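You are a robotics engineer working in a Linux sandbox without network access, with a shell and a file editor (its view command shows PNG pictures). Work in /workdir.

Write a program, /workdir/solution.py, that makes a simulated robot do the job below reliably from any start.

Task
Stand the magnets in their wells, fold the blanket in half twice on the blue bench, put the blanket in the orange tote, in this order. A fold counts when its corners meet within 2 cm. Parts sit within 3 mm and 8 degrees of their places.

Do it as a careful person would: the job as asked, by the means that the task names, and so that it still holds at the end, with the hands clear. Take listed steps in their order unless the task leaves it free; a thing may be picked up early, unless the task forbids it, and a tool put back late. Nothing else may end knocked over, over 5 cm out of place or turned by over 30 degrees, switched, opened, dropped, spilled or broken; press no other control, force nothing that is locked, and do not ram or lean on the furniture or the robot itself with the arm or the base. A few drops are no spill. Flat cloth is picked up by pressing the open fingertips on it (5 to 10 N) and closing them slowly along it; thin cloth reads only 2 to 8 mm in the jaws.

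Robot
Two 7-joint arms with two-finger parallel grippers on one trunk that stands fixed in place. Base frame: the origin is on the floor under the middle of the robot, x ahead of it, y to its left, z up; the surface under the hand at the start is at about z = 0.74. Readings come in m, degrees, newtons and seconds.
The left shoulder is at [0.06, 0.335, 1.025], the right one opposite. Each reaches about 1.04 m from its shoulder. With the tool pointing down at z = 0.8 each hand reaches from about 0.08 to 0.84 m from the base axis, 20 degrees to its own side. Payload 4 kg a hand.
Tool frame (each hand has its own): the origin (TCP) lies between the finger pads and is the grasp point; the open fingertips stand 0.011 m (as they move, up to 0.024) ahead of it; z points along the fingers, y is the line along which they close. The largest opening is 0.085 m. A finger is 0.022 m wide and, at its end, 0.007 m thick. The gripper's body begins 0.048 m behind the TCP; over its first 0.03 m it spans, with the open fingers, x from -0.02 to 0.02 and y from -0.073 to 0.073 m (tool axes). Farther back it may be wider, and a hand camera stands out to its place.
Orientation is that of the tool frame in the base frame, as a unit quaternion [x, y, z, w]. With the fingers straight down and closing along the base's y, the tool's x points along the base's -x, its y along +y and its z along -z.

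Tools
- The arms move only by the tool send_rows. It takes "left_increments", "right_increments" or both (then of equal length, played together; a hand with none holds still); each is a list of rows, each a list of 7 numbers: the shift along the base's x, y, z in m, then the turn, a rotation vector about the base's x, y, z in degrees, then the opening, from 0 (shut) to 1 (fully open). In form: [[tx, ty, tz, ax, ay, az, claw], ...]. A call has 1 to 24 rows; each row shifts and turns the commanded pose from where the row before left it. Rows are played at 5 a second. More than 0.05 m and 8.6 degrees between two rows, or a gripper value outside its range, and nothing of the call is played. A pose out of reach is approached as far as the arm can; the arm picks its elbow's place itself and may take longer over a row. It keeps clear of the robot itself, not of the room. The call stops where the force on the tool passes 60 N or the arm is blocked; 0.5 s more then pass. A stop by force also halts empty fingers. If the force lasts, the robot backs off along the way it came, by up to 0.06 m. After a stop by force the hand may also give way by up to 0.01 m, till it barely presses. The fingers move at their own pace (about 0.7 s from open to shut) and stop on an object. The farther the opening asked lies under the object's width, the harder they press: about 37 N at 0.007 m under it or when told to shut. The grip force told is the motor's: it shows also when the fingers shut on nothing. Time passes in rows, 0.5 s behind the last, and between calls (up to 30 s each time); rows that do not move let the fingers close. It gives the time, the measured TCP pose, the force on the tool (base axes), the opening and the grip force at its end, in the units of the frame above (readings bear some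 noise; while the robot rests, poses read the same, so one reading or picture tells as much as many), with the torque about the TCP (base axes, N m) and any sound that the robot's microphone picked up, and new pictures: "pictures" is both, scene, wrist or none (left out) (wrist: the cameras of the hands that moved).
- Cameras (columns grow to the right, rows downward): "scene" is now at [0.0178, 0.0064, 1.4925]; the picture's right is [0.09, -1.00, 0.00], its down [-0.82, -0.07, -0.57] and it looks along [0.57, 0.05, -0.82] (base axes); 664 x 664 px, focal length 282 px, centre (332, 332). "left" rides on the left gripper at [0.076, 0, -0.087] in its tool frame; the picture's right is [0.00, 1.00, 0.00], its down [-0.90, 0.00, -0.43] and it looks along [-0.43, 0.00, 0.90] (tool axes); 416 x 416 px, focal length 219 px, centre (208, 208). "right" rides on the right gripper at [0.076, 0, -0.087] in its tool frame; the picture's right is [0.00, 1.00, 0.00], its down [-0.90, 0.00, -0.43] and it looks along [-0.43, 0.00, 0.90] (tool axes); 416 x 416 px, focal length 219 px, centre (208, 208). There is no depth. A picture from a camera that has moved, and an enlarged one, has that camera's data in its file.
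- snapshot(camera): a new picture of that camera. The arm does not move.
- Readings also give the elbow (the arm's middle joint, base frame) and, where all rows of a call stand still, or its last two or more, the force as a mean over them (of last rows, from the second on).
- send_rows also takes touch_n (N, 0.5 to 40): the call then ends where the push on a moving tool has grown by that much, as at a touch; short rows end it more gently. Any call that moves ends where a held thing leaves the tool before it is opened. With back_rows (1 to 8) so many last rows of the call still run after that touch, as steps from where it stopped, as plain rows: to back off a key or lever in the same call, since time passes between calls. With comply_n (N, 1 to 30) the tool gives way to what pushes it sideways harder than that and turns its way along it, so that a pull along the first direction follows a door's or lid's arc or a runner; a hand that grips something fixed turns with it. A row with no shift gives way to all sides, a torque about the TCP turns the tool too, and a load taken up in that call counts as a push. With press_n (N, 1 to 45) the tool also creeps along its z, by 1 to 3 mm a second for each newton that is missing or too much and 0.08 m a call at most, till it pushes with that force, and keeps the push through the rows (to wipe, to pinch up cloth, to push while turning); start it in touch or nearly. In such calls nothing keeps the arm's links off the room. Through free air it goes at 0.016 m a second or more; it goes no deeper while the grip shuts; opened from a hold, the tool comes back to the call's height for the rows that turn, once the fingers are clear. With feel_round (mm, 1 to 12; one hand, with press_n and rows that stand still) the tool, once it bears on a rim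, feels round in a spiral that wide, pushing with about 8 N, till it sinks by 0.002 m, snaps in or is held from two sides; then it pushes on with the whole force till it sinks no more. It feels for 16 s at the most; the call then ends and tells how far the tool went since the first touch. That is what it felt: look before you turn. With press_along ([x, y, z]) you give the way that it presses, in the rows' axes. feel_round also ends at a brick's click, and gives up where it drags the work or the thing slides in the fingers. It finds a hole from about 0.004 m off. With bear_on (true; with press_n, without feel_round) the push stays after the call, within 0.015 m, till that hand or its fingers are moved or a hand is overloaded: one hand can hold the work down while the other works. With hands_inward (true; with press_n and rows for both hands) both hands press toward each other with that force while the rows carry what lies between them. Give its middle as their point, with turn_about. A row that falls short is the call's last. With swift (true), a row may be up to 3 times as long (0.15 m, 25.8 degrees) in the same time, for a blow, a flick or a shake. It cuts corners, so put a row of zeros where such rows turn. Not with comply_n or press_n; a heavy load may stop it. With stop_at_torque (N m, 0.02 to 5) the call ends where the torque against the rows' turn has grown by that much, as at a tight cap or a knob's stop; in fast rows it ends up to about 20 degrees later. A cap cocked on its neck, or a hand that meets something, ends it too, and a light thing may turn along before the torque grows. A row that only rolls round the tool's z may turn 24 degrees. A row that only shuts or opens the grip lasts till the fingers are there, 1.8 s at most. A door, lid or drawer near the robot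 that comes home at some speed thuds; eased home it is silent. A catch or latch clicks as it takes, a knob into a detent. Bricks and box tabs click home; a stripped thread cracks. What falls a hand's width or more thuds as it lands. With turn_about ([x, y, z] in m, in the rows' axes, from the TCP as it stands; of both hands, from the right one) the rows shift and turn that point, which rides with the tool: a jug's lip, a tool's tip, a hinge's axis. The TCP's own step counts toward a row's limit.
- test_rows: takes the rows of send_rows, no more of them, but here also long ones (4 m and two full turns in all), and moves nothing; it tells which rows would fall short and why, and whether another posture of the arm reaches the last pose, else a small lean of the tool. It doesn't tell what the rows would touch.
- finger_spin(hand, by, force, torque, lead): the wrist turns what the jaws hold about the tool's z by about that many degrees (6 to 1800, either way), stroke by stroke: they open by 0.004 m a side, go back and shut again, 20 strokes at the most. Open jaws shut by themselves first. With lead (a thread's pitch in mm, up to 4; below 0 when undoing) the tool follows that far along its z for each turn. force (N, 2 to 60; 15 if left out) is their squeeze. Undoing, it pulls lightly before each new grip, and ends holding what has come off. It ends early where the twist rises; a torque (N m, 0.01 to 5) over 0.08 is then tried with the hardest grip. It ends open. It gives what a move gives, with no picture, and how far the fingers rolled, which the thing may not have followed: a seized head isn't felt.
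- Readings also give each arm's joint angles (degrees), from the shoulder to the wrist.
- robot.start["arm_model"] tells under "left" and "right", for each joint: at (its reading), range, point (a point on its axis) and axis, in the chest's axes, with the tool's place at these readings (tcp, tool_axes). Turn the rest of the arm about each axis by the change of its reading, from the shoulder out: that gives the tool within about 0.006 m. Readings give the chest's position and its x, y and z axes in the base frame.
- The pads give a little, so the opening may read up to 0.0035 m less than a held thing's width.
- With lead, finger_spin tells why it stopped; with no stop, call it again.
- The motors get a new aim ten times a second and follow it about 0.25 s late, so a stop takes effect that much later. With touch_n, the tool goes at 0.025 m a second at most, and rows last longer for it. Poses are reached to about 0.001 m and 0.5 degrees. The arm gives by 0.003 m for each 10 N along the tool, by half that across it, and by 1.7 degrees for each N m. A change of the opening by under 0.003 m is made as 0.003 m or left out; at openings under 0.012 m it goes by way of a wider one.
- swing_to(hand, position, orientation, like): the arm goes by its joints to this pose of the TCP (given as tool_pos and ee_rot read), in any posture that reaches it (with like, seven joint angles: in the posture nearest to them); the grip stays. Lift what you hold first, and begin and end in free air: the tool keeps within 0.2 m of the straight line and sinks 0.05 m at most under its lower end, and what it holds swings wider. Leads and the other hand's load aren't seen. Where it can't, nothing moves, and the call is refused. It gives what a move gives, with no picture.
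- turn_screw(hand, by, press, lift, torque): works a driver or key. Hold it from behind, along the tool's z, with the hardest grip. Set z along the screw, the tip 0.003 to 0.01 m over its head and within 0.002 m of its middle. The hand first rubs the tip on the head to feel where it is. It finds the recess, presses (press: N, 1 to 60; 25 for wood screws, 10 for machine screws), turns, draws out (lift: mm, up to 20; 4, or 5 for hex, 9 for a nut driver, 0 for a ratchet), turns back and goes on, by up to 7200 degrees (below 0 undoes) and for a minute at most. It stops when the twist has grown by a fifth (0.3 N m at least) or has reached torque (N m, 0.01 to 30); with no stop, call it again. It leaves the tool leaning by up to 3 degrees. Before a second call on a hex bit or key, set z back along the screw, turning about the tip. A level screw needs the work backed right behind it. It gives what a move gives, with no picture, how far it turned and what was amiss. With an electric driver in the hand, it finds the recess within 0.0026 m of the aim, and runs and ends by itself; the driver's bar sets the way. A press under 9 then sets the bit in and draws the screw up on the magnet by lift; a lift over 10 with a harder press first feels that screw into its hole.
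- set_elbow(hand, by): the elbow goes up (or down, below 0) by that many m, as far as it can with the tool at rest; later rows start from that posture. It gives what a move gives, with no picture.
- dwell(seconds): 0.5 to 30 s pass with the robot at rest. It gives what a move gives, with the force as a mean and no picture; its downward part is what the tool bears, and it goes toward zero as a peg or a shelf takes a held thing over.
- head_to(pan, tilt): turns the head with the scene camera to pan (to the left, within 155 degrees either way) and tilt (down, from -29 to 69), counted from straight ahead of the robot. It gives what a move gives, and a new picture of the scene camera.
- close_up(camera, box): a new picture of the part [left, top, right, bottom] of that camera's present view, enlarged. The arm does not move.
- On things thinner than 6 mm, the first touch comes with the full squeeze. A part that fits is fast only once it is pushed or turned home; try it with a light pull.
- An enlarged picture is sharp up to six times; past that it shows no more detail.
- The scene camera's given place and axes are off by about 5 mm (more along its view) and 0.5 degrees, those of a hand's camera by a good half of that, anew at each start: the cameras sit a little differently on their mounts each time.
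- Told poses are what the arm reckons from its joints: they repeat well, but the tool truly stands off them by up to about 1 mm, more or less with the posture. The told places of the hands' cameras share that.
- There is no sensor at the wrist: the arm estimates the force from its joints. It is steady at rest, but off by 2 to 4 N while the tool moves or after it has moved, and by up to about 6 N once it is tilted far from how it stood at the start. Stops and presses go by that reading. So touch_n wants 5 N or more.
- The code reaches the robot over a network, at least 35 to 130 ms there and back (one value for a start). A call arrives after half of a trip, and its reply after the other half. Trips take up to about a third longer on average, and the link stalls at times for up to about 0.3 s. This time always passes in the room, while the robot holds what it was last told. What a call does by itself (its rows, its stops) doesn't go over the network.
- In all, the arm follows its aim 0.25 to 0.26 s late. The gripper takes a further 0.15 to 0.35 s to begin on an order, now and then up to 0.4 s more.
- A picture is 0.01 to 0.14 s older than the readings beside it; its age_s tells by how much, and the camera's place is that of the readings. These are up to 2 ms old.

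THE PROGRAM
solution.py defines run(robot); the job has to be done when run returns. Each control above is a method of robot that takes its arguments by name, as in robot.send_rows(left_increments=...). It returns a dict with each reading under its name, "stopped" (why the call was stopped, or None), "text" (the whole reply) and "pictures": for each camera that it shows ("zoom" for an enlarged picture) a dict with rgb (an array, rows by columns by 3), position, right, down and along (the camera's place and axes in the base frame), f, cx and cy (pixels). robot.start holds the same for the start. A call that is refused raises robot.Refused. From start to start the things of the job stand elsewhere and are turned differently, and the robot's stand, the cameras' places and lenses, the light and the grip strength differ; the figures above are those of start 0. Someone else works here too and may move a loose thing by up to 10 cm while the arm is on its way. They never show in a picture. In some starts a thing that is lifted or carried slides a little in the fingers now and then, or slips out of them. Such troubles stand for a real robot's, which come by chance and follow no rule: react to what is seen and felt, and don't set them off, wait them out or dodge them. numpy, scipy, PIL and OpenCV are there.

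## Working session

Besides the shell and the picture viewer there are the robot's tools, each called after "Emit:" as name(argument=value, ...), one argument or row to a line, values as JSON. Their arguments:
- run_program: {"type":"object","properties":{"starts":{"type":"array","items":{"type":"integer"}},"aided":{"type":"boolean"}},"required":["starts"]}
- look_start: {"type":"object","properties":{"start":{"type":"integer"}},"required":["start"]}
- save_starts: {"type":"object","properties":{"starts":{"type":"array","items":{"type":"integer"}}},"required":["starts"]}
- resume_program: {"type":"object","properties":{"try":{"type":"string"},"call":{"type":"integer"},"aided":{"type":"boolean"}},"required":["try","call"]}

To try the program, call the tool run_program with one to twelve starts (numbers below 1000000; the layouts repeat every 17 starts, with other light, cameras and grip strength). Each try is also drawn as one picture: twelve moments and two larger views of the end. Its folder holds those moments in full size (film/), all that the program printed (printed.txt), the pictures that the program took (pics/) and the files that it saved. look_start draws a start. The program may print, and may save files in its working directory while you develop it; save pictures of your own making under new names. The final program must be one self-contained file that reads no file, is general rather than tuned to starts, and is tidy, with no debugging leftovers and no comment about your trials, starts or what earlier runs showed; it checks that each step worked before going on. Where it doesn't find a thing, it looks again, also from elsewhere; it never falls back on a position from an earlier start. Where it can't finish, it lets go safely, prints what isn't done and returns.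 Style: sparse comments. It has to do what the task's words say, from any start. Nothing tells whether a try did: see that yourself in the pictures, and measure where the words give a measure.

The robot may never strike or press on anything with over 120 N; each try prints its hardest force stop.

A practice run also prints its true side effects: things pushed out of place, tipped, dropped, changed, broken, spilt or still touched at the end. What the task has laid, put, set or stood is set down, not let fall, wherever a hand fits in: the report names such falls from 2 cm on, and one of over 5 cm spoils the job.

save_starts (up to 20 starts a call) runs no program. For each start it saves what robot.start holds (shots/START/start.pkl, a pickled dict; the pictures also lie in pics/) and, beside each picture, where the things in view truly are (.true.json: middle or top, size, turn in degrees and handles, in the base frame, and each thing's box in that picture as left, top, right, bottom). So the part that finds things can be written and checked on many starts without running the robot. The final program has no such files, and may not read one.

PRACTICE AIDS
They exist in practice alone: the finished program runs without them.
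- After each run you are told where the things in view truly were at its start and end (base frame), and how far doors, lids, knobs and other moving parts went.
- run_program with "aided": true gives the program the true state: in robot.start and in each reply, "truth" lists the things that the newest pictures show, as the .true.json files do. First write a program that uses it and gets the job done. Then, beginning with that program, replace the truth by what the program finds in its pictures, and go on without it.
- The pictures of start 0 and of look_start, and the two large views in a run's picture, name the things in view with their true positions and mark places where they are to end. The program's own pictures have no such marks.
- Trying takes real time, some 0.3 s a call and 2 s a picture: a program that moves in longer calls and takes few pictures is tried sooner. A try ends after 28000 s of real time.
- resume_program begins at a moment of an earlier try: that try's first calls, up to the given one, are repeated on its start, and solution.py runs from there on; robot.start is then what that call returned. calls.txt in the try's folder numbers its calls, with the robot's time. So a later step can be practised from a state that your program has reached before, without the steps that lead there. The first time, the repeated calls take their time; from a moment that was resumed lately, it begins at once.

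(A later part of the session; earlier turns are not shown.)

```bash
cd /workdir && cat dev/t33.py && wc -l dev/*.py | tail -1 && cat dev/cloth.py
```

```text
def run(robot):
    robot = Spy(robot)
    try:
        arms, bench = resumed(robot, (0.62, -0.065))
        b = Blanket(arms, bench, 0.0275)
        import random; rnd = random.Random(_time.time_ns()); VAR["grip"] = rnd.choice(["regrip", "late"]); push = rnd.choice([4, 6, 8]); print("VAR", VAR, push, _time.ctime())
        arms.reach({}, 'both')
        q = pose([0.555, 0.44, TOP], -90, 0)
        arms.reach({'left': moved(q, 0.05 * UP)})
        arms.go('left', moved(q, -0.008 * UP))
        press = dict(press_n=6, press_along=[0, 0, -1])
        arms.play({'left': [[0] * 6 + [1]] * 3 + [[0, 0.012, 0, 0, 0, 0, 1]] * push}, **press)
        arms.rise('left')
        arms.reach({}, 'both')
        mid = robot.corners().mean(0) + [0.115, 0, 0]
        f = b.fold_again(Frame(at(mid, TOP), 0.0))
        state(robot, arms, 'RES fold2', f)
        b.put_away(f)
        arms.reach({}, 'both')
        state(robot, arms, 'RES tote', f)
    except Exception:
        print(_tb.format_exc())
  23274 total


# ---------------------------------------------------------------- the blanket: shapes

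VAR = {'grip': 'regrip'}
SHORT, LONG = 0.355, 0.475
SIZES = ((LONG, SHORT), (SHORT, LONG))
DIAGONAL, PACKET = math.hypot(SHORT, LONG), SHORT / 2 - 0.0035
JAWS, INSET = 0.058, 0.026
TWO_PLIES, FOUR_PLIES = 0.0014, 0.003
HEM, LET_GO = 0.03, 0.047
RIDGE = 0.02  # cloth in the fingers on each side of a gathered ridge
OVERHANG, DEPTH = 0.02, 0.023  # how a scooped corner lies in the fingers


def shortfall(opening):
    """How far the open fingertips stand behind the shut ones."""
    return 0.0134 * (opening / STROKE) ** 2.7


def trail(f, sign, length, taken):
    """Stations that draw a hanging piece out flat round a frame's origin; `taken` of its length is in the fingers."""
    hang = length - taken
    path = ((-0.07, hang + 0.025), (0.07, hang - 0.055), (hang - 0.011, LET_GO + 0.02), (hang - 0.007, LET_GO))
    return [f.shifted(sign * (a - length / 2), up) for a, up in path]


def haul(edge, hang, last=0.015):
    """Stations that lower a hanging piece before the bench's edge and draw it up over that."""
    low = max(last, 0.03)
    return [edge.shifted(a, up) for a, up in ((-0.04, hang + 0.04), (-0.04, low + 0.01), (0.02, low), (hang + 0.03, last))]


def haul_flaps(edge):
    """The same for the two free corners that hang from the diagonal."""
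    return [edge.shifted(a, up) for a, up in ((0.15, 0.33), (-0.06, 0.32), (-0.06, 0.11), (0.05, 0.1), (0.29, 0.09))]


def trail_tail(f, back=0.0):
    """Points on the way of a hand that trails the hanging blanket; its lowest end comes to lie farther back by `back`."""
    return [f(-0.12, 0, 0.62), f(0.13 - back / 2, 0, 0.43 - back / 2), f(0.38 - back / 2, 0, 0.27 - back / 2)]


def midline(corners):
    """The line that best mirrors each side's two corners onto each other, and the width across."""
    left, right = corners.mean(1)
    f = line(left, right)

    def misfit(x):
        g = Frame(f(x[0]), f.az + x[1])
        return [e for a, b in corners for e in ((a + b - 2 * g.origin) @ g.ahead, (a - b) @ g.left)]

    shift, turn = optimize.least_squares(misfit, [0, 0], x_scale=[0.001, 0.2], gtol=1e-14).x
    return Frame(f(shift), f.az + turn), norm(left - right)


def crossing(f, g):
    """Where the crosswise axes of two frames meet."""
    return f(0, g.local(f.origin)[0] / -(f.left @ g.ahead))


def stagger(view, corner, ways):
    """How far the plies' corners lie apart along each of the two edges that run the given ways from a packet's corner.

    A fine shade runs along each ply's edge; the top ply is the patch that none of these cuts off from the middle.
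    """
    cell = 0.0005
    ticks = np.arange(-0.03, 0.1, cell)
    cells = corner + ticks[:, None, None] * ways[0] + ticks[:, None] * ways[1]
    cloth = ndimage.binary_opening(view.sample(view.cloth(), cells) > 0.5, np.ones((5, 5)))
    if cloth.mean() < 0.2:
        raise Setback('a corner of the blanket is not where it should be')
    cloth = filled(rings(cloth)[0], cloth)
    light = view.sample(np.log(view.r + view.g), cells)
    light = np.where(cloth, light, light[tuple(ndimage.distance_transform_edt(~ndimage.binary_erosion(
        cloth, iterations=3, border_value=1), return_distances=False, return_indices=True))])
    light -= ndimage.gaussian_filter(light, 5)
    top = ndimage.binary_erosion(cloth, np.ones((7, 7)))
    for order in np.eye(2, dtype=int):
        slope = abs(ndimage.gaussian_filter(light, 5 - 4 * order, order))
        top &= slope < max(6.5 * np.median(slope[cloth]), 0.0025)
    patches = [filled(ring, top) for ring in rings(ndimage.binary_erosion(top, np.ones((13, 13))))[:4]]
    top = max(patches, key=lambda patch: patch[-110:, -110:].sum(), default=top)
    top = ndimage.binary_dilation(top, np.ones((19, 19)))
    if not top.any():
        raise Setback('the blanket does not lie smoothly')
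    DBG.append((view.sample(view.g, cells), cloth, top))
    tips = [min(rings(mask)[0], key=lambda p: p @ toward) for mask, toward in ((top, (1, 1)), (cloth, (1, 0.3)), (cloth, (0.3, 1)))]
    print('tips', [((t[::-1] - 60) / 2).tolist() for t in tips])
    return cell * np.ptp(tips, axis=0)[::-1]


DBG = []


class Outline:
    """The blanket as one picture shows it, laid onto the bench top."""
    CELL = 0.0015

    def __init__(self, view, bench, centre, radius=0.45, z=TOP + 0.002):
        cells = grid(at(centre, z), radius, self.CELL)
        warm, green = view.sample((view.r - view.b) / (view.r + view.b), cells), view.sample(view.g / view.r, cells, 1)
        sure = ndimage.binary_opening(view.sample(view.yellow(), cells) > 0.5, iterations=2)
        cloth = (warm > 0.06) & (green > 0.73) & ndimage.binary_dilation(sure, iterations=5) & (bench.read(bench.space, cells) > -0.03)
        ring = next(iter(rings(ndimage.binary_opening(cloth, np.ones((3, 3))))), None)
        if ring is None or cv2.contourArea(ring) * self.CELL ** 2 < 0.001:
            raise Setback('the blanket is not in view')
        self.view = view
        inside = filled(ring, cloth)
        self.inside = at(cells[inside], TOP)
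        shading = view.sample(ndimage.gaussian_gradient_magnitude(np.log(view.r + view.g), 0.8), cells)
        inner = ndimage.binary_erosion(inside, iterations=6)
        self.relief = (np.clip(shading / np.median(shading[inside]) - 2, 0, 4) * inner)[inside]
        self.rim = at(cells[ring[:, 1], ring[:, 0]], TOP)
        backdrop = ndimage.binary_dilation((warm < -0.04) | (green < 0.67), np.ones((3, 3)), 4)
        self.clear = self.rim[backdrop[ring[:, 1], ring[:, 0]]]
        self.centre = self.inside.mean(0)

    def lobe(self, point, radius=0.04):
        """The share of a disc round a rim point that is cloth, and the way into the cloth."""
        near = self.inside[norm(self.inside - point) < radius]
        return len(near) * self.CELL ** 2 / (math.pi * radius ** 2), unit(near.mean(0) - point)

    def corner(self, toward):
        """The corner that stands out most that way, and the ways along its two edges if it lies flat and square."""
        index = (self.rim @ toward).argmax()
        tip = self.rim[index]
        ring = np.roll(self.rim, -index, 0)
        a, b = line(ring[30], ring[4]), line(ring[-30], ring[-4])
        if abs(a.left @ b.left) < 0.35 and self.view.shows(tip) and norm(crossing(a, b) - tip) < 0.008:
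            return crossing(a, b), [a.left, b.left]
        return tip, []

    def roughness(self, a, b):
        """How uneven the cloth looks along a stretch of its rim."""
        ahead, left = line(a, b).local(self.inside)
        near = (abs(ahead) < 0.06) & (abs(left) < norm(a - b) / 2)
        return self.relief[near].mean() if near.any() else 4.0

    def edge(self, f, offsets, reach=0.04):
        """The straight edge near a frame's crosswise axis between two offsets, and how far the rim strays from it."""
        ahead, left = f.local(self.clear)
        near = (abs(ahead) < reach) & (left > min(offsets)) & (left < max(offsets))
        if near.sum() * self.CELL < 0.03:
            raise Setback('an edge of the blanket is not where it should be')
        fit = optimize.least_squares(lambda x: x[0] + x[1] * left[near] - ahead[near], [np.median(ahead[near]), 0],
                                     x_scale=[0.001, 0.01], loss='soft_l1', f_scale=0.001, gtol=1e-14)
        return Frame(f(fit.x[0]), f.az - math.degrees(fit.x[1])), np.percentile(abs(fit.fun), 90)

    def hems(self, drawn):
        """The straight stretches of rim that may be whole edges: a blemish, the ends, and the blanket's size from there.

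        A side that is tucked in is most likely the one that was drawn; the end there is given clear of the tuck.
        """
        ends = cv2.approxPolyDP(self.rim[:, :2].astype(np.float32), 0.012, True)[:, 0]
        ends = np.c_[ends, np.full(len(ends), TOP)]
        for (a, b), (length, width) in itertools.product(zip(ends, np.roll(ends, 1, 0)), SIZES):
            if line(a, b).local(self.centre)[0] < 0:
                a, b = b, a
            f, lack = line(a, b), width - norm(a - b)
            if -0.025 < lack < 0.11 and length - 0.14 < f.local(self.rim)[0].max() < length + 0.06:
                try:
                    a, b = (self.edge(Frame(p, f.az), (0.01 * s, 0.08 * s), 0.015)[0].origin for p, s in ((a, -1), (b, 1)))
                except Setback:
                    continue
                rough = max(self.roughness(a, a - 0.08 * f.left), self.roughness(b, b + 0.08 * f.left))
                blunt = max(abs(self.lobe(p)[0] - 0.25) for p in (a, b))
                f, half = line(a, b), norm(a - b) / 2
                ahead, left = f.local(self.inside)
                inner = left[abs(ahead - HEM - 0.022) < 0.004]
                side_tuck = lack > 0.02 and np.ptp(left[ahead > length / 2]) < width - 0.02
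                print('hem', width, round(lack, 3), round(rough, 2), round(blunt, 3), side_tuck, float(f.az), f.origin)
                if blunt < 0.3 and len(inner) and np.ptp(inner) > 0.2:
                    lefts = np.array([min(half, inner.max() + 0.01), max(-half, inner.min() - 0.01)])
                    if side_tuck and rough < 0.4 and lack < 0.085 and abs(f.left @ drawn) > 0.7:
                        lefts[int(f.left @ drawn < 0)] -= math.copysign(lack - 0.005, f.left @ drawn)
                        side_tuck = False
                    yield (max(lack, 0) / 0.025 + rough / 0.3 + blunt / 0.05 + 3.5 * (width > length) + 5 * side_tuck,
                           f(0, lefts[:, None]), length, width)

    def corners(self, az):
        """Where the four edges meet, by side (left, right) and end (ahead, behind), and how ragged the edges are."""
        centre, _, turn = cv2.minAreaRect(self.rim[:, :2].astype(np.float32))
        edges = []
        for quarter in (0, 180, 90, -90):
            f = Frame(np.r_[centre, TOP], az + wrap(4 * (turn - az)) / 4 + quarter)
            ahead, left = f.local(self.rim)
            edges.append(self.edge(f.shifted(ahead.max()), 0.75 * np.array([left.min(), left.max()])))
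        frames, strays = zip(*edges)
        return np.array([[crossing(side, end) for end in frames[:2]] for side in frames[2:]]), np.array(strays)


# ---------------------------------------------------------------- the blanket: where to work

def on_edge(q, by=0.011):
    """A leaning pose, moved so that the low edges of the fingertips come toward where their middles were."""
    return moved(q, by * np.sign(q[..., 4:5]) * at(axes(q)[0], 0))


def dangling(hand, p):
    return easiest(hand, p, tilt=45, tilts=(-20, 40 + 90 * min(p[..., 2].max() - TOP, 0.55)))


class Flap:
    """The half that the second fold turns over; the frame stands at its side edge's far end and faces along that.

    The holder lifts the far end, where the plies are joined, so that the scooper gets a finger under both.
    """

    def __init__(self, f, scooper, length=LONG / 2):
        self.f, self.length = f, length
        self.scooper, self.holder, self.sense = scooper, OTHER[scooper], -SIDE[scooper]
        self.inward = self.sense * f.left

    def __call__(self, ahead, inward, up=0.0):
        return self.f(ahead, self.sense * inward, up)

    def pose(self, ahead, inward, up, tilt, bank):
        return pose(self(ahead, inward, up), self.f.az, tilt, self.sense * bank)

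    def grip(self, hand, ahead, inward):
        """The pose for gathering a ridge along the side edge, and its cost."""
        q, cost = easiest(hand, self(ahead, inward), self.f.az, 0, (-25, 35))
        return on_edge(q, 0.007), cost + (q[..., 4] / 30) ** 2

    def scoop(self, ahead, inward, up, tilt, roll, opening):
        """The scooper's pose with the tip of its lower finger at a place."""
        q = rolled(self.pose(ahead, inward, up, tilt, -50), roll * self.sense)
        _, y, z = axes(q)
        return moved(q, shortfall(opening) * z - self.sense * opening / 2 * y)

    def options(self, inwards, ups, slack, lean=40, banks=45):
        """The holder's and the scooper's choices with the side edge at some distance inward."""
        return {self.holder: choices(self.holder, self(-0.008 - slack, inwards[0], ups[0]), self.f.az, 0, (-30, 40), roll=banks),
                self.scooper: choices(self.scooper, self(OVERHANG - self.length, inwards[1], ups[1]), self.f.az, 10,
                                      (0, lean), roll=banks)}

    def carrying(self, drag):
        """The way that lifts the side edge, drags the whole piece outward, and takes the edge half across."""
        for inward, up in ((0.045 - drag / 6, 0.06), (0.08 - drag / 2, 0.1), (0.095 - drag, 0.12)):
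            yield self.options((inward + 0.03, inward), (up, up), 0.01)
        for inward, ups in ((0.155, (0.1, 0.1)), (0.185, (0.1, 0.1)), (0.215, (0.095, 0.1))):
            yield self.options((inward - drag, inward - drag), ups, 0.012)

    def landing(self):
        """The way on which the side edge comes down, a sheet's width inward, slanting so that it does not slide."""
        yield self.options((SHORT - 0.125, SHORT - 0.069 - DEPTH), (0.08, 0.085), 0.012)
        yield self.options((SHORT - 0.09, SHORT - 0.032 - DEPTH), (0.047, 0.05), 0.008, 20, 30)
        for back, up in ((0.006, 0.022), (0.004, 0.012)):
            yield self.options((SHORT - 0.068, SHORT - back - DEPTH), (0.024, up), 0.002, 10, 15)

    def shifted(self, drag):
        return Flap(Frame(self(0, -drag), self.f.az), self.scooper, self.length)


class Layout:
    """Chooses places and hand poses that both arms reach with ease."""

    def __init__(self, bench):
        self.bench = bench
        self.tails = {h: self.plan_tail(h) for h in HANDS}
        self.flaps = self.plan_flaps()
        self.picker, self.rough = self.plan_long_lay()
        self.scooper = HANDS[int((bench.tote.origin - bench.middle) @ bench.front.left < 0)]

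    def frames(self, footprint, turns, count=400):
        """Frames in which the points (ahead, left, margin) lie on free bench."""
< truncated lines 293-764 >
...an[0] < 40]

    def unfold(self, afresh):
        """Works on the blanket, by how it looks, until it lies flat; gives its corners."""
        spreads = failures = 0
        for round_ in range(20):
            try:
                outline = self.find()
                with contextlib.suppress(Setback):
                    corners = self.flat_corners(outline)
                    if corners is not None and round_ >= afresh:
                        return corners
                plans = self.spreads(outline) if spreads < 5 else []
                if len(plans) > failures // 2:
                    spreads += 1
                    self.spread(*plans[failures // 2], 0.008 * (failures % 2))
                    print('STAGE spread', self.arms.now['time'])
                else:
                    spreads = 0
                    self.lay_roughly(self.take_any(outline, 0.008 * (failures % 3)))
                    print('STAGE rough', self.arms.now['time'])
                failures = 0
            except Setback as setback:
                print('SETBACK', setback, self.arms.now['time'])
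                failures += 1
                self.put_down()
        raise Setback('could not lay the blanket flat')

    # Folding

    def inspect(self, points, z=TOP + 0.002):
        return Outline(self.arms.overlook(points), self.bench, points.mean(0), z=z)

    def measure(self, f, length, width, z=TOP + 0.002):
        """The corners of the piece, which must lie flat and be of the given size."""
        self.whereabouts = f.box(length + 0.08, width + 0.08)
        self.free_corner = f(-length / 2, -SIDE[self.layout.scooper] * width / 2)
        corners, strays = self.inspect(self.whereabouts, z).corners(f.az)
        lengths, widths = norm(corners[:, 0] - corners[:, 1]) - length, norm(corners[0] - corners[1]) - width
        print('size', 1000 * lengths, 1000 * widths, 1000 * strays, corners[..., :2].ravel())
        if max(abs(lengths).max(), abs(widths).max()) > 0.03:
            raise Setback('the blanket does not lie as it should')
        return corners

    def refine(self, corners):
        """Corrects each side's corners by how the hand over that side sees the surer end."""
        f, width = midline(corners)
        options = {h: choices(h, q[:3] + 0.2 * UP, q[3], q[4], (-20, 40)) for h, q in self.layout.astride(f, width)[0].items()}
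        reply = self.arms.reach(self.layout.pair(options)[0], 'wrist')
        for h, side in zip(HANDS, corners):
            with contextlib.suppress(Setback):
                outline = Outline(self.arms.look(h, reply), self.bench, f.origin, 0.35)
                shift = outline.edge(Frame(side[0], f.az), -SIDE[h] * np.array([0.02, 0.11]), 0.015)[0].origin - side[0]
                print('refine', h, round(1000 * shift @ f.ahead, 1))
                side += shift

    def take_along(self, stations):
        """Lifts the pinched line, so that the plies hang together, and lays them down through the stations."""
        grips = {h: self.arms.pose(h) for h in HANDS}
        if not self.lift(*HANDS):
            raise Setback('could not pinch the crease')
        self.follow(self.layout.track(line(*(at(grips[h][:3], TOP) for h in HANDS)), grips, stations))

    def fold_once(self, corners):
        """Folds the long way, by the crease; gives the place of the folded piece."""
        with contextlib.suppress(Setback):
            self.refine(corners)
        f, width = midline(corners)
        grips = self.layout.astride(f, width)[0]
        stations, half = self.layout.plan_half(f)
        if max(apart(self.arms.tip(h), grips[h][:3]) for h in HANDS) > 0.05:
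            self.arms.reach({h: moved(q, 0.07 * UP) for h, q in grips.items()})
        self.gather(grips, 0.042)
        self.take_along(stations)
        self.sweep_off(HANDS, 0.03 * half.ahead)
        return half

    def take_side(self, flap):
        """Lifts the crease's end with one hand, and slides the other along the raised side edge to the loose corners."""
        arms, holder, scooper = self.arms, flap.holder, flap.scooper
        grip = flap.grip(holder, -0.009, 0.035)[0]
        low, raised, eased, out = (flap.pose(*p, grip[4] / 2 + lean, bank) for *p, lean, bank in (
            (-0.022, 0.055, 0.06, 15, 10), (-0.05, 0.052, 0.1, 25, 20), (-0.036, 0.052, 0.075, 18, 20), (-0.028, 0.052, 0.04, 12, 15)))
        watch = flap.pose(-flap.length - 0.02, -0.02, 0.11, 10, -25)
        arms.reach({holder: moved(grip, 0.07 * UP), scooper: watch})
        self.gather({holder: grip}, 0.062, drift=0.022 * flap.inward)
        if not self.lift(holder):
            raise Setback('could not pinch the crease')
        arms.go(holder, low, raised, step=0.02, close=True)
        corner = Outline(arms.look(scooper), self.bench, flap(-flap.length, 0), 0.1).corner(-flap.f.ahead - flap.inward)[0]
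        ahead, inward = (corner - flap.f.origin) @ flap.f.ahead, (corner - flap.f.origin) @ flap.inward
        print('found', corner, ahead + flap.length, inward)
        if max(abs(ahead + flap.length), abs(inward)) > 0.04:
            raise Setback('lost sight of the loose corners')
        *beside, under = (flap.scoop(-0.105, *p, 12, 40, 0.06) for p in ((-0.06, 0.08), (-0.04, 0.036), (-0.03, 0.016), (0.03, 0.014)))
        arms.go(scooper, *beside, step=0.03, openings={scooper: 0.06}, close=True)
        if arms.go(scooper, under, step=0.012, close=True, touch_n=10)['stopped']:
            raise Setback('the finger did not get under the edge')
        along = dict(step=0.012, ease=False, close=True)
        arms.glide({holder: [eased], scooper: [flap.scoop(-0.15, 0.025, 0.016, 10, 25, 0.045)]}, openings={scooper: 0.045}, **along)
        end = (ahead + 0.003, inward + DEPTH + 0.007, 0.014, 5, 0)
        arms.glide({holder: [out], scooper: [flap.scoop(*end, 0.025)]}, openings={scooper: 0.025}, **along)
        arms.go(scooper, flap.scoop(*end, 0), step=0.005, ease=False, rest=3, openings={scooper: 0}, close=True)
        print('pinch', arms.gap(holder), arms.gap(scooper), arms.tip(scooper))
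        if min(map(arms.gap, HANDS)) < TWO_PLIES:
            raise Setback('did not get both corners')

    def smooth(self, flap):
        """Opens the scooper, and runs the finger that was under the edge along that, so that it falls outward."""
        arms, hand = self.arms, flap.scooper
        q, path = arms.pose(hand), []
        for ahead, inward, up in ((OVERHANG - flap.length, 0.03, 0), (0.05 - flap.length, 0.03, 0), (-0.11, 0.026, 0),
                                  (-0.035, 0.024, 0), (-0.025, 0.035, 0.05)):
            p = easiest(hand, flap(ahead, SHORT - DEPTH + inward, 0.012 + up), flap.f.az, 20, (0, 40), roll=30)[0]
            path.append(moved(p, (0.00018 * abs(p[4]) + 0.0004 * abs(p[5])) * UP))
        print('smooth', [(p[4], p[5], round(float(strain(hand, p)), 1)) for p in path])
        with contextlib.suppress(Setback):
            arms.go(hand, moved(q, 0.002 * UP - 0.02 * flap.sense * axes(q)[1]), step=0.005, ease=False, openings={hand: 0.04})
        with contextlib.suppress(Setback):
            arms.go(hand, *path, step=0.018, ease=False)

    def leave(self, flap):
        """Lets the edge go where it was."""
        arms = self.arms
        arms.grip([flap.scooper], 0.04)
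        arms.go(flap.scooper, *(moved(arms.pose(flap.scooper), up * UP - 0.06 * flap.inward) for up in (0.03, 0.14)), close=True)
        if arms.holds(flap.holder):
            arms.go(flap.holder, flap.pose(-0.02, 0.045, 0.02, arms.pose(flap.holder)[4] / 2, 0), step=0.02)
            self.sweep_off([flap.holder], -0.05 * flap.inward, 0.03)
        arms.rise(flap.holder)

    def through(self, track, **options):
        track = [self.layout.pair(choice)[0] for choice in track]
        reply = self.arms.glide({h: [p[h] for p in track] for h in HANDS}, close=True, **options)
        print('follow', [self.arms.gap(h) for h in HANDS])
        self.check_hold()
        return reply

    def turn_over(self, flap):
        """Carries the side edge across and sets it on the other, as the hands' cameras show that; gives the packet's place."""
        arms, drag = self.arms, self.layout.plan_drag(flap)[0]
        self.whereabouts = Frame(flap(-LONG / 4, SHORT / 2 - drag / 2), flap.f.az).box(0.35, 0.45 + drag)
        reply = self.through(flap.carrying(drag), step=0.025, pictures='wrist')
        far, near = (Outline(arms.look(h, reply), self.bench, flap(-0.1, SHORT - drag), 0.25).corner(flap.inward + s * flap.f.ahead)[0]
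                     for h, s in ((flap.holder, 1), (flap.scooper, -1)))
        print('found', far, near, norm(far - near) - flap.length, drag)
        if abs(norm(far - near) - flap.length) > 0.02:
            raise Setback('lost sight of the lower corners')
        flap = Flap(Frame(far, heading(far - near)), flap.scooper, norm(far - near)).shifted(SHORT)
        self.through(flap.landing(), step=0.02)
        self.sweep_off([flap.holder], 0.09 * flap.inward, 0.012, -0.008)
        arms.go(flap.holder, arms.rest_pose(flap.holder), close=True)
        self.smooth(flap)
        arms.rise(flap.scooper, z=TOP + 0.12)
        return Frame(flap(-flap.length / 2, 0.75 * SHORT), flap.f.az)

    def edge_of(self, corners):
        far, near = corners[HANDS.index(self.layout.scooper)]
        return Flap(Frame(far, heading(far - near)), self.layout.scooper, norm(far - near))

    def fold_again(self, half):
        """Turns the half on the tote's side over onto the other; gives the packet's place."""
        for _ in range(3):
            flap = self.edge_of(self.measure(half, LONG / 2, SHORT))
            try:
                self.take_side(flap)
            except Setback as setback:
                print('SETBACK', setback, self.arms.now['time'])
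                self.leave(flap)
            else:
                return self.turn_over(flap)
        raise Setback('could not take up the side edge')

    def check_packet(self, f, z=TOP + 0.005):
        """The corners of the twice folded blanket, and how far its own four lie apart."""
        corners = self.measure(f, LONG / 2, PACKET, z)
        crease, loose = corners[::SIDE[self.layout.scooper]]
        staggers = []
        for tip, other, inner in zip(loose, loose[::-1], crease):
            tip, ways = at(tip, z), (unit(other - tip), unit(inner - tip))
            view = self.arms.overlook(Frame(tip + 0.01 * sum(ways), f.az).box(0.09, 0.09))
            staggers.append(stagger(self.arms.enlarge(view, Frame(tip + 0.035 * sum(ways), f.az).box(0.13, 0.13)), tip, ways))
        far, near = staggers
        overshoot = 2 * (norm(loose[1] - crease[1]) - PACKET - 0.004)
        print('found', 'stagger far', 1000 * far, 'near', 1000 * near, 'overshoot', 1000 * overshoot)
        return corners

    def take_packet(self, flap):
        """Lifts the last crease by its far end, and takes its middle between the scooper's fingers."""
        arms, holder, scooper = self.arms, flap.holder, flap.scooper
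        grip = flap.grip(holder, -0.014, 0.039)[0]
        raised, eased = (flap.pose(*p, grip[4] / 2 + lean, 15) for *p, lean in ((-0.028, 0.072, 0.07, 20), (-0.012, 0.06, 0.05, 15)))
        above, *under = (flap.scoop(-0.115, *p, 10, 20, 0.06) for p in ((-0.06, 0.12), (-0.03, 0.04), (-0.005, 0.014), (0.06, 0.013)))
        arms.reach({holder: moved(grip, 0.07 * UP), scooper: above})
        self.gather({holder: grip}, 0.062, 0.016, 0.02 * flap.inward)
        if not self.lift(holder):
            raise Setback('could not pinch the folded blanket')
        arms.glide({holder: [raised], scooper: [above]}, step=0.02, openings={scooper: 0.06}, close=True)
        arms.go(scooper, *under, step=0.02, close=True, pictures='wrist')
        middle = (-flap.length / 2, 0.06, 0.026, 10, 0)
        slowly = dict(step=0.006, ease=False, close=True)
        if VAR['grip'] == 'regrip':
            arms.glide({holder: [eased], scooper: [flap.scoop(*middle, 0)]}, rest=4, openings={scooper: 0}, **slowly)
            arms.grip([holder], 0.06)
            arms.go(holder, moved(eased, 0.1 * UP), arms.rest_pose(holder), close=True)
            arms.go(scooper, flap.scoop(*middle, 0.045), rest=2, openings={scooper: 0.045}, pictures='wrist', **slowly)
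        else:
            arms.glide({holder: [eased], scooper: [flap.scoop(*middle, 0.045)]}, openings={scooper: 0.045}, **slowly)
            arms.grip([holder], 0.06)
            arms.go(holder, moved(eased, 0.1 * UP), arms.rest_pose(holder), close=True)
            arms.look(scooper)
        arms.go(scooper, flap.scoop(*middle, 0), rest=4, openings={scooper: 0}, **slowly)
        print('pinch', arms.gap(holder), arms.gap(scooper), arms.tip(scooper))
        if arms.gap(scooper) < FOUR_PLIES:
            raise Setback('could not take up the folded blanket')

    def put_away(self, packet):
        """Draws the packet by its crease over the tote's rim."""
        arms, hand = self.arms, self.layout.scooper
        self.bench.tote = survey_tote(arms, self.bench.tote)[0]
        for _ in range(3):
            flap = self.edge_of(self.check_packet(packet))
            try:
                self.take_packet(flap)
                break
            except Setback as setback:
                print('SETBACK', setback, self.arms.now['time'])
                self.leave(flap)
        self.check_hold(hand)
        place = self.place()
        bed = Flap(Frame(place(0, SIDE[hand] * PACKET / 2), place.az), hand)
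        self.whereabouts = Frame((packet.origin + place.origin) / 2, packet.az).box(0.4, 0.55)
        arms.go(hand, flap.pose(-flap.length / 2, 0.03, 0.085, 10, -50), *(bed.pose(0, *p, 10, bank) for *p, bank in (
            (0.24, 0.09, -50), (0.15, 0.085, -50), (0.08, 0.05, -42), (0.06, 0.022, -38))), step=0.02, pictures='wrist')
        print('follow', [self.arms.gap(h) for h in HANDS])
        self.check_hold(hand)
        arms.go(hand, bed.pose(0, 0.052, 0.026, 10, -35), step=0.003, ease=False, openings={hand: 0.04})
        arms.go(hand, bed.pose(0, 0.02, 0.05, 10, -30), bed.pose(0, 0, 0.12, 10, -10), step=0.015)
        self.check_packet(place, TOP + FLOOR + 0.002)

    def fold_and_store(self):
        """Folds the blanket and lays it in the tote, starting over when a step fails."""
        for attempt in range(5):
            corners = self.unfold(attempt > 0)
            print('STAGE flat', self.arms.now['time'])
            try:
                half = self.fold_once(corners)
                print('STAGE half', self.arms.now['time'])
                packet = self.fold_again(half)
                print('STAGE quarter', self.arms.now['time'])
                self.put_away(packet)
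                print('STAGE done', self.arms.now['time'])
                return
            except Setback as setback:
                print('SETBACK', setback, self.arms.now['time'])
                self.put_down()
        raise Setback('the folds did not come out right')
```

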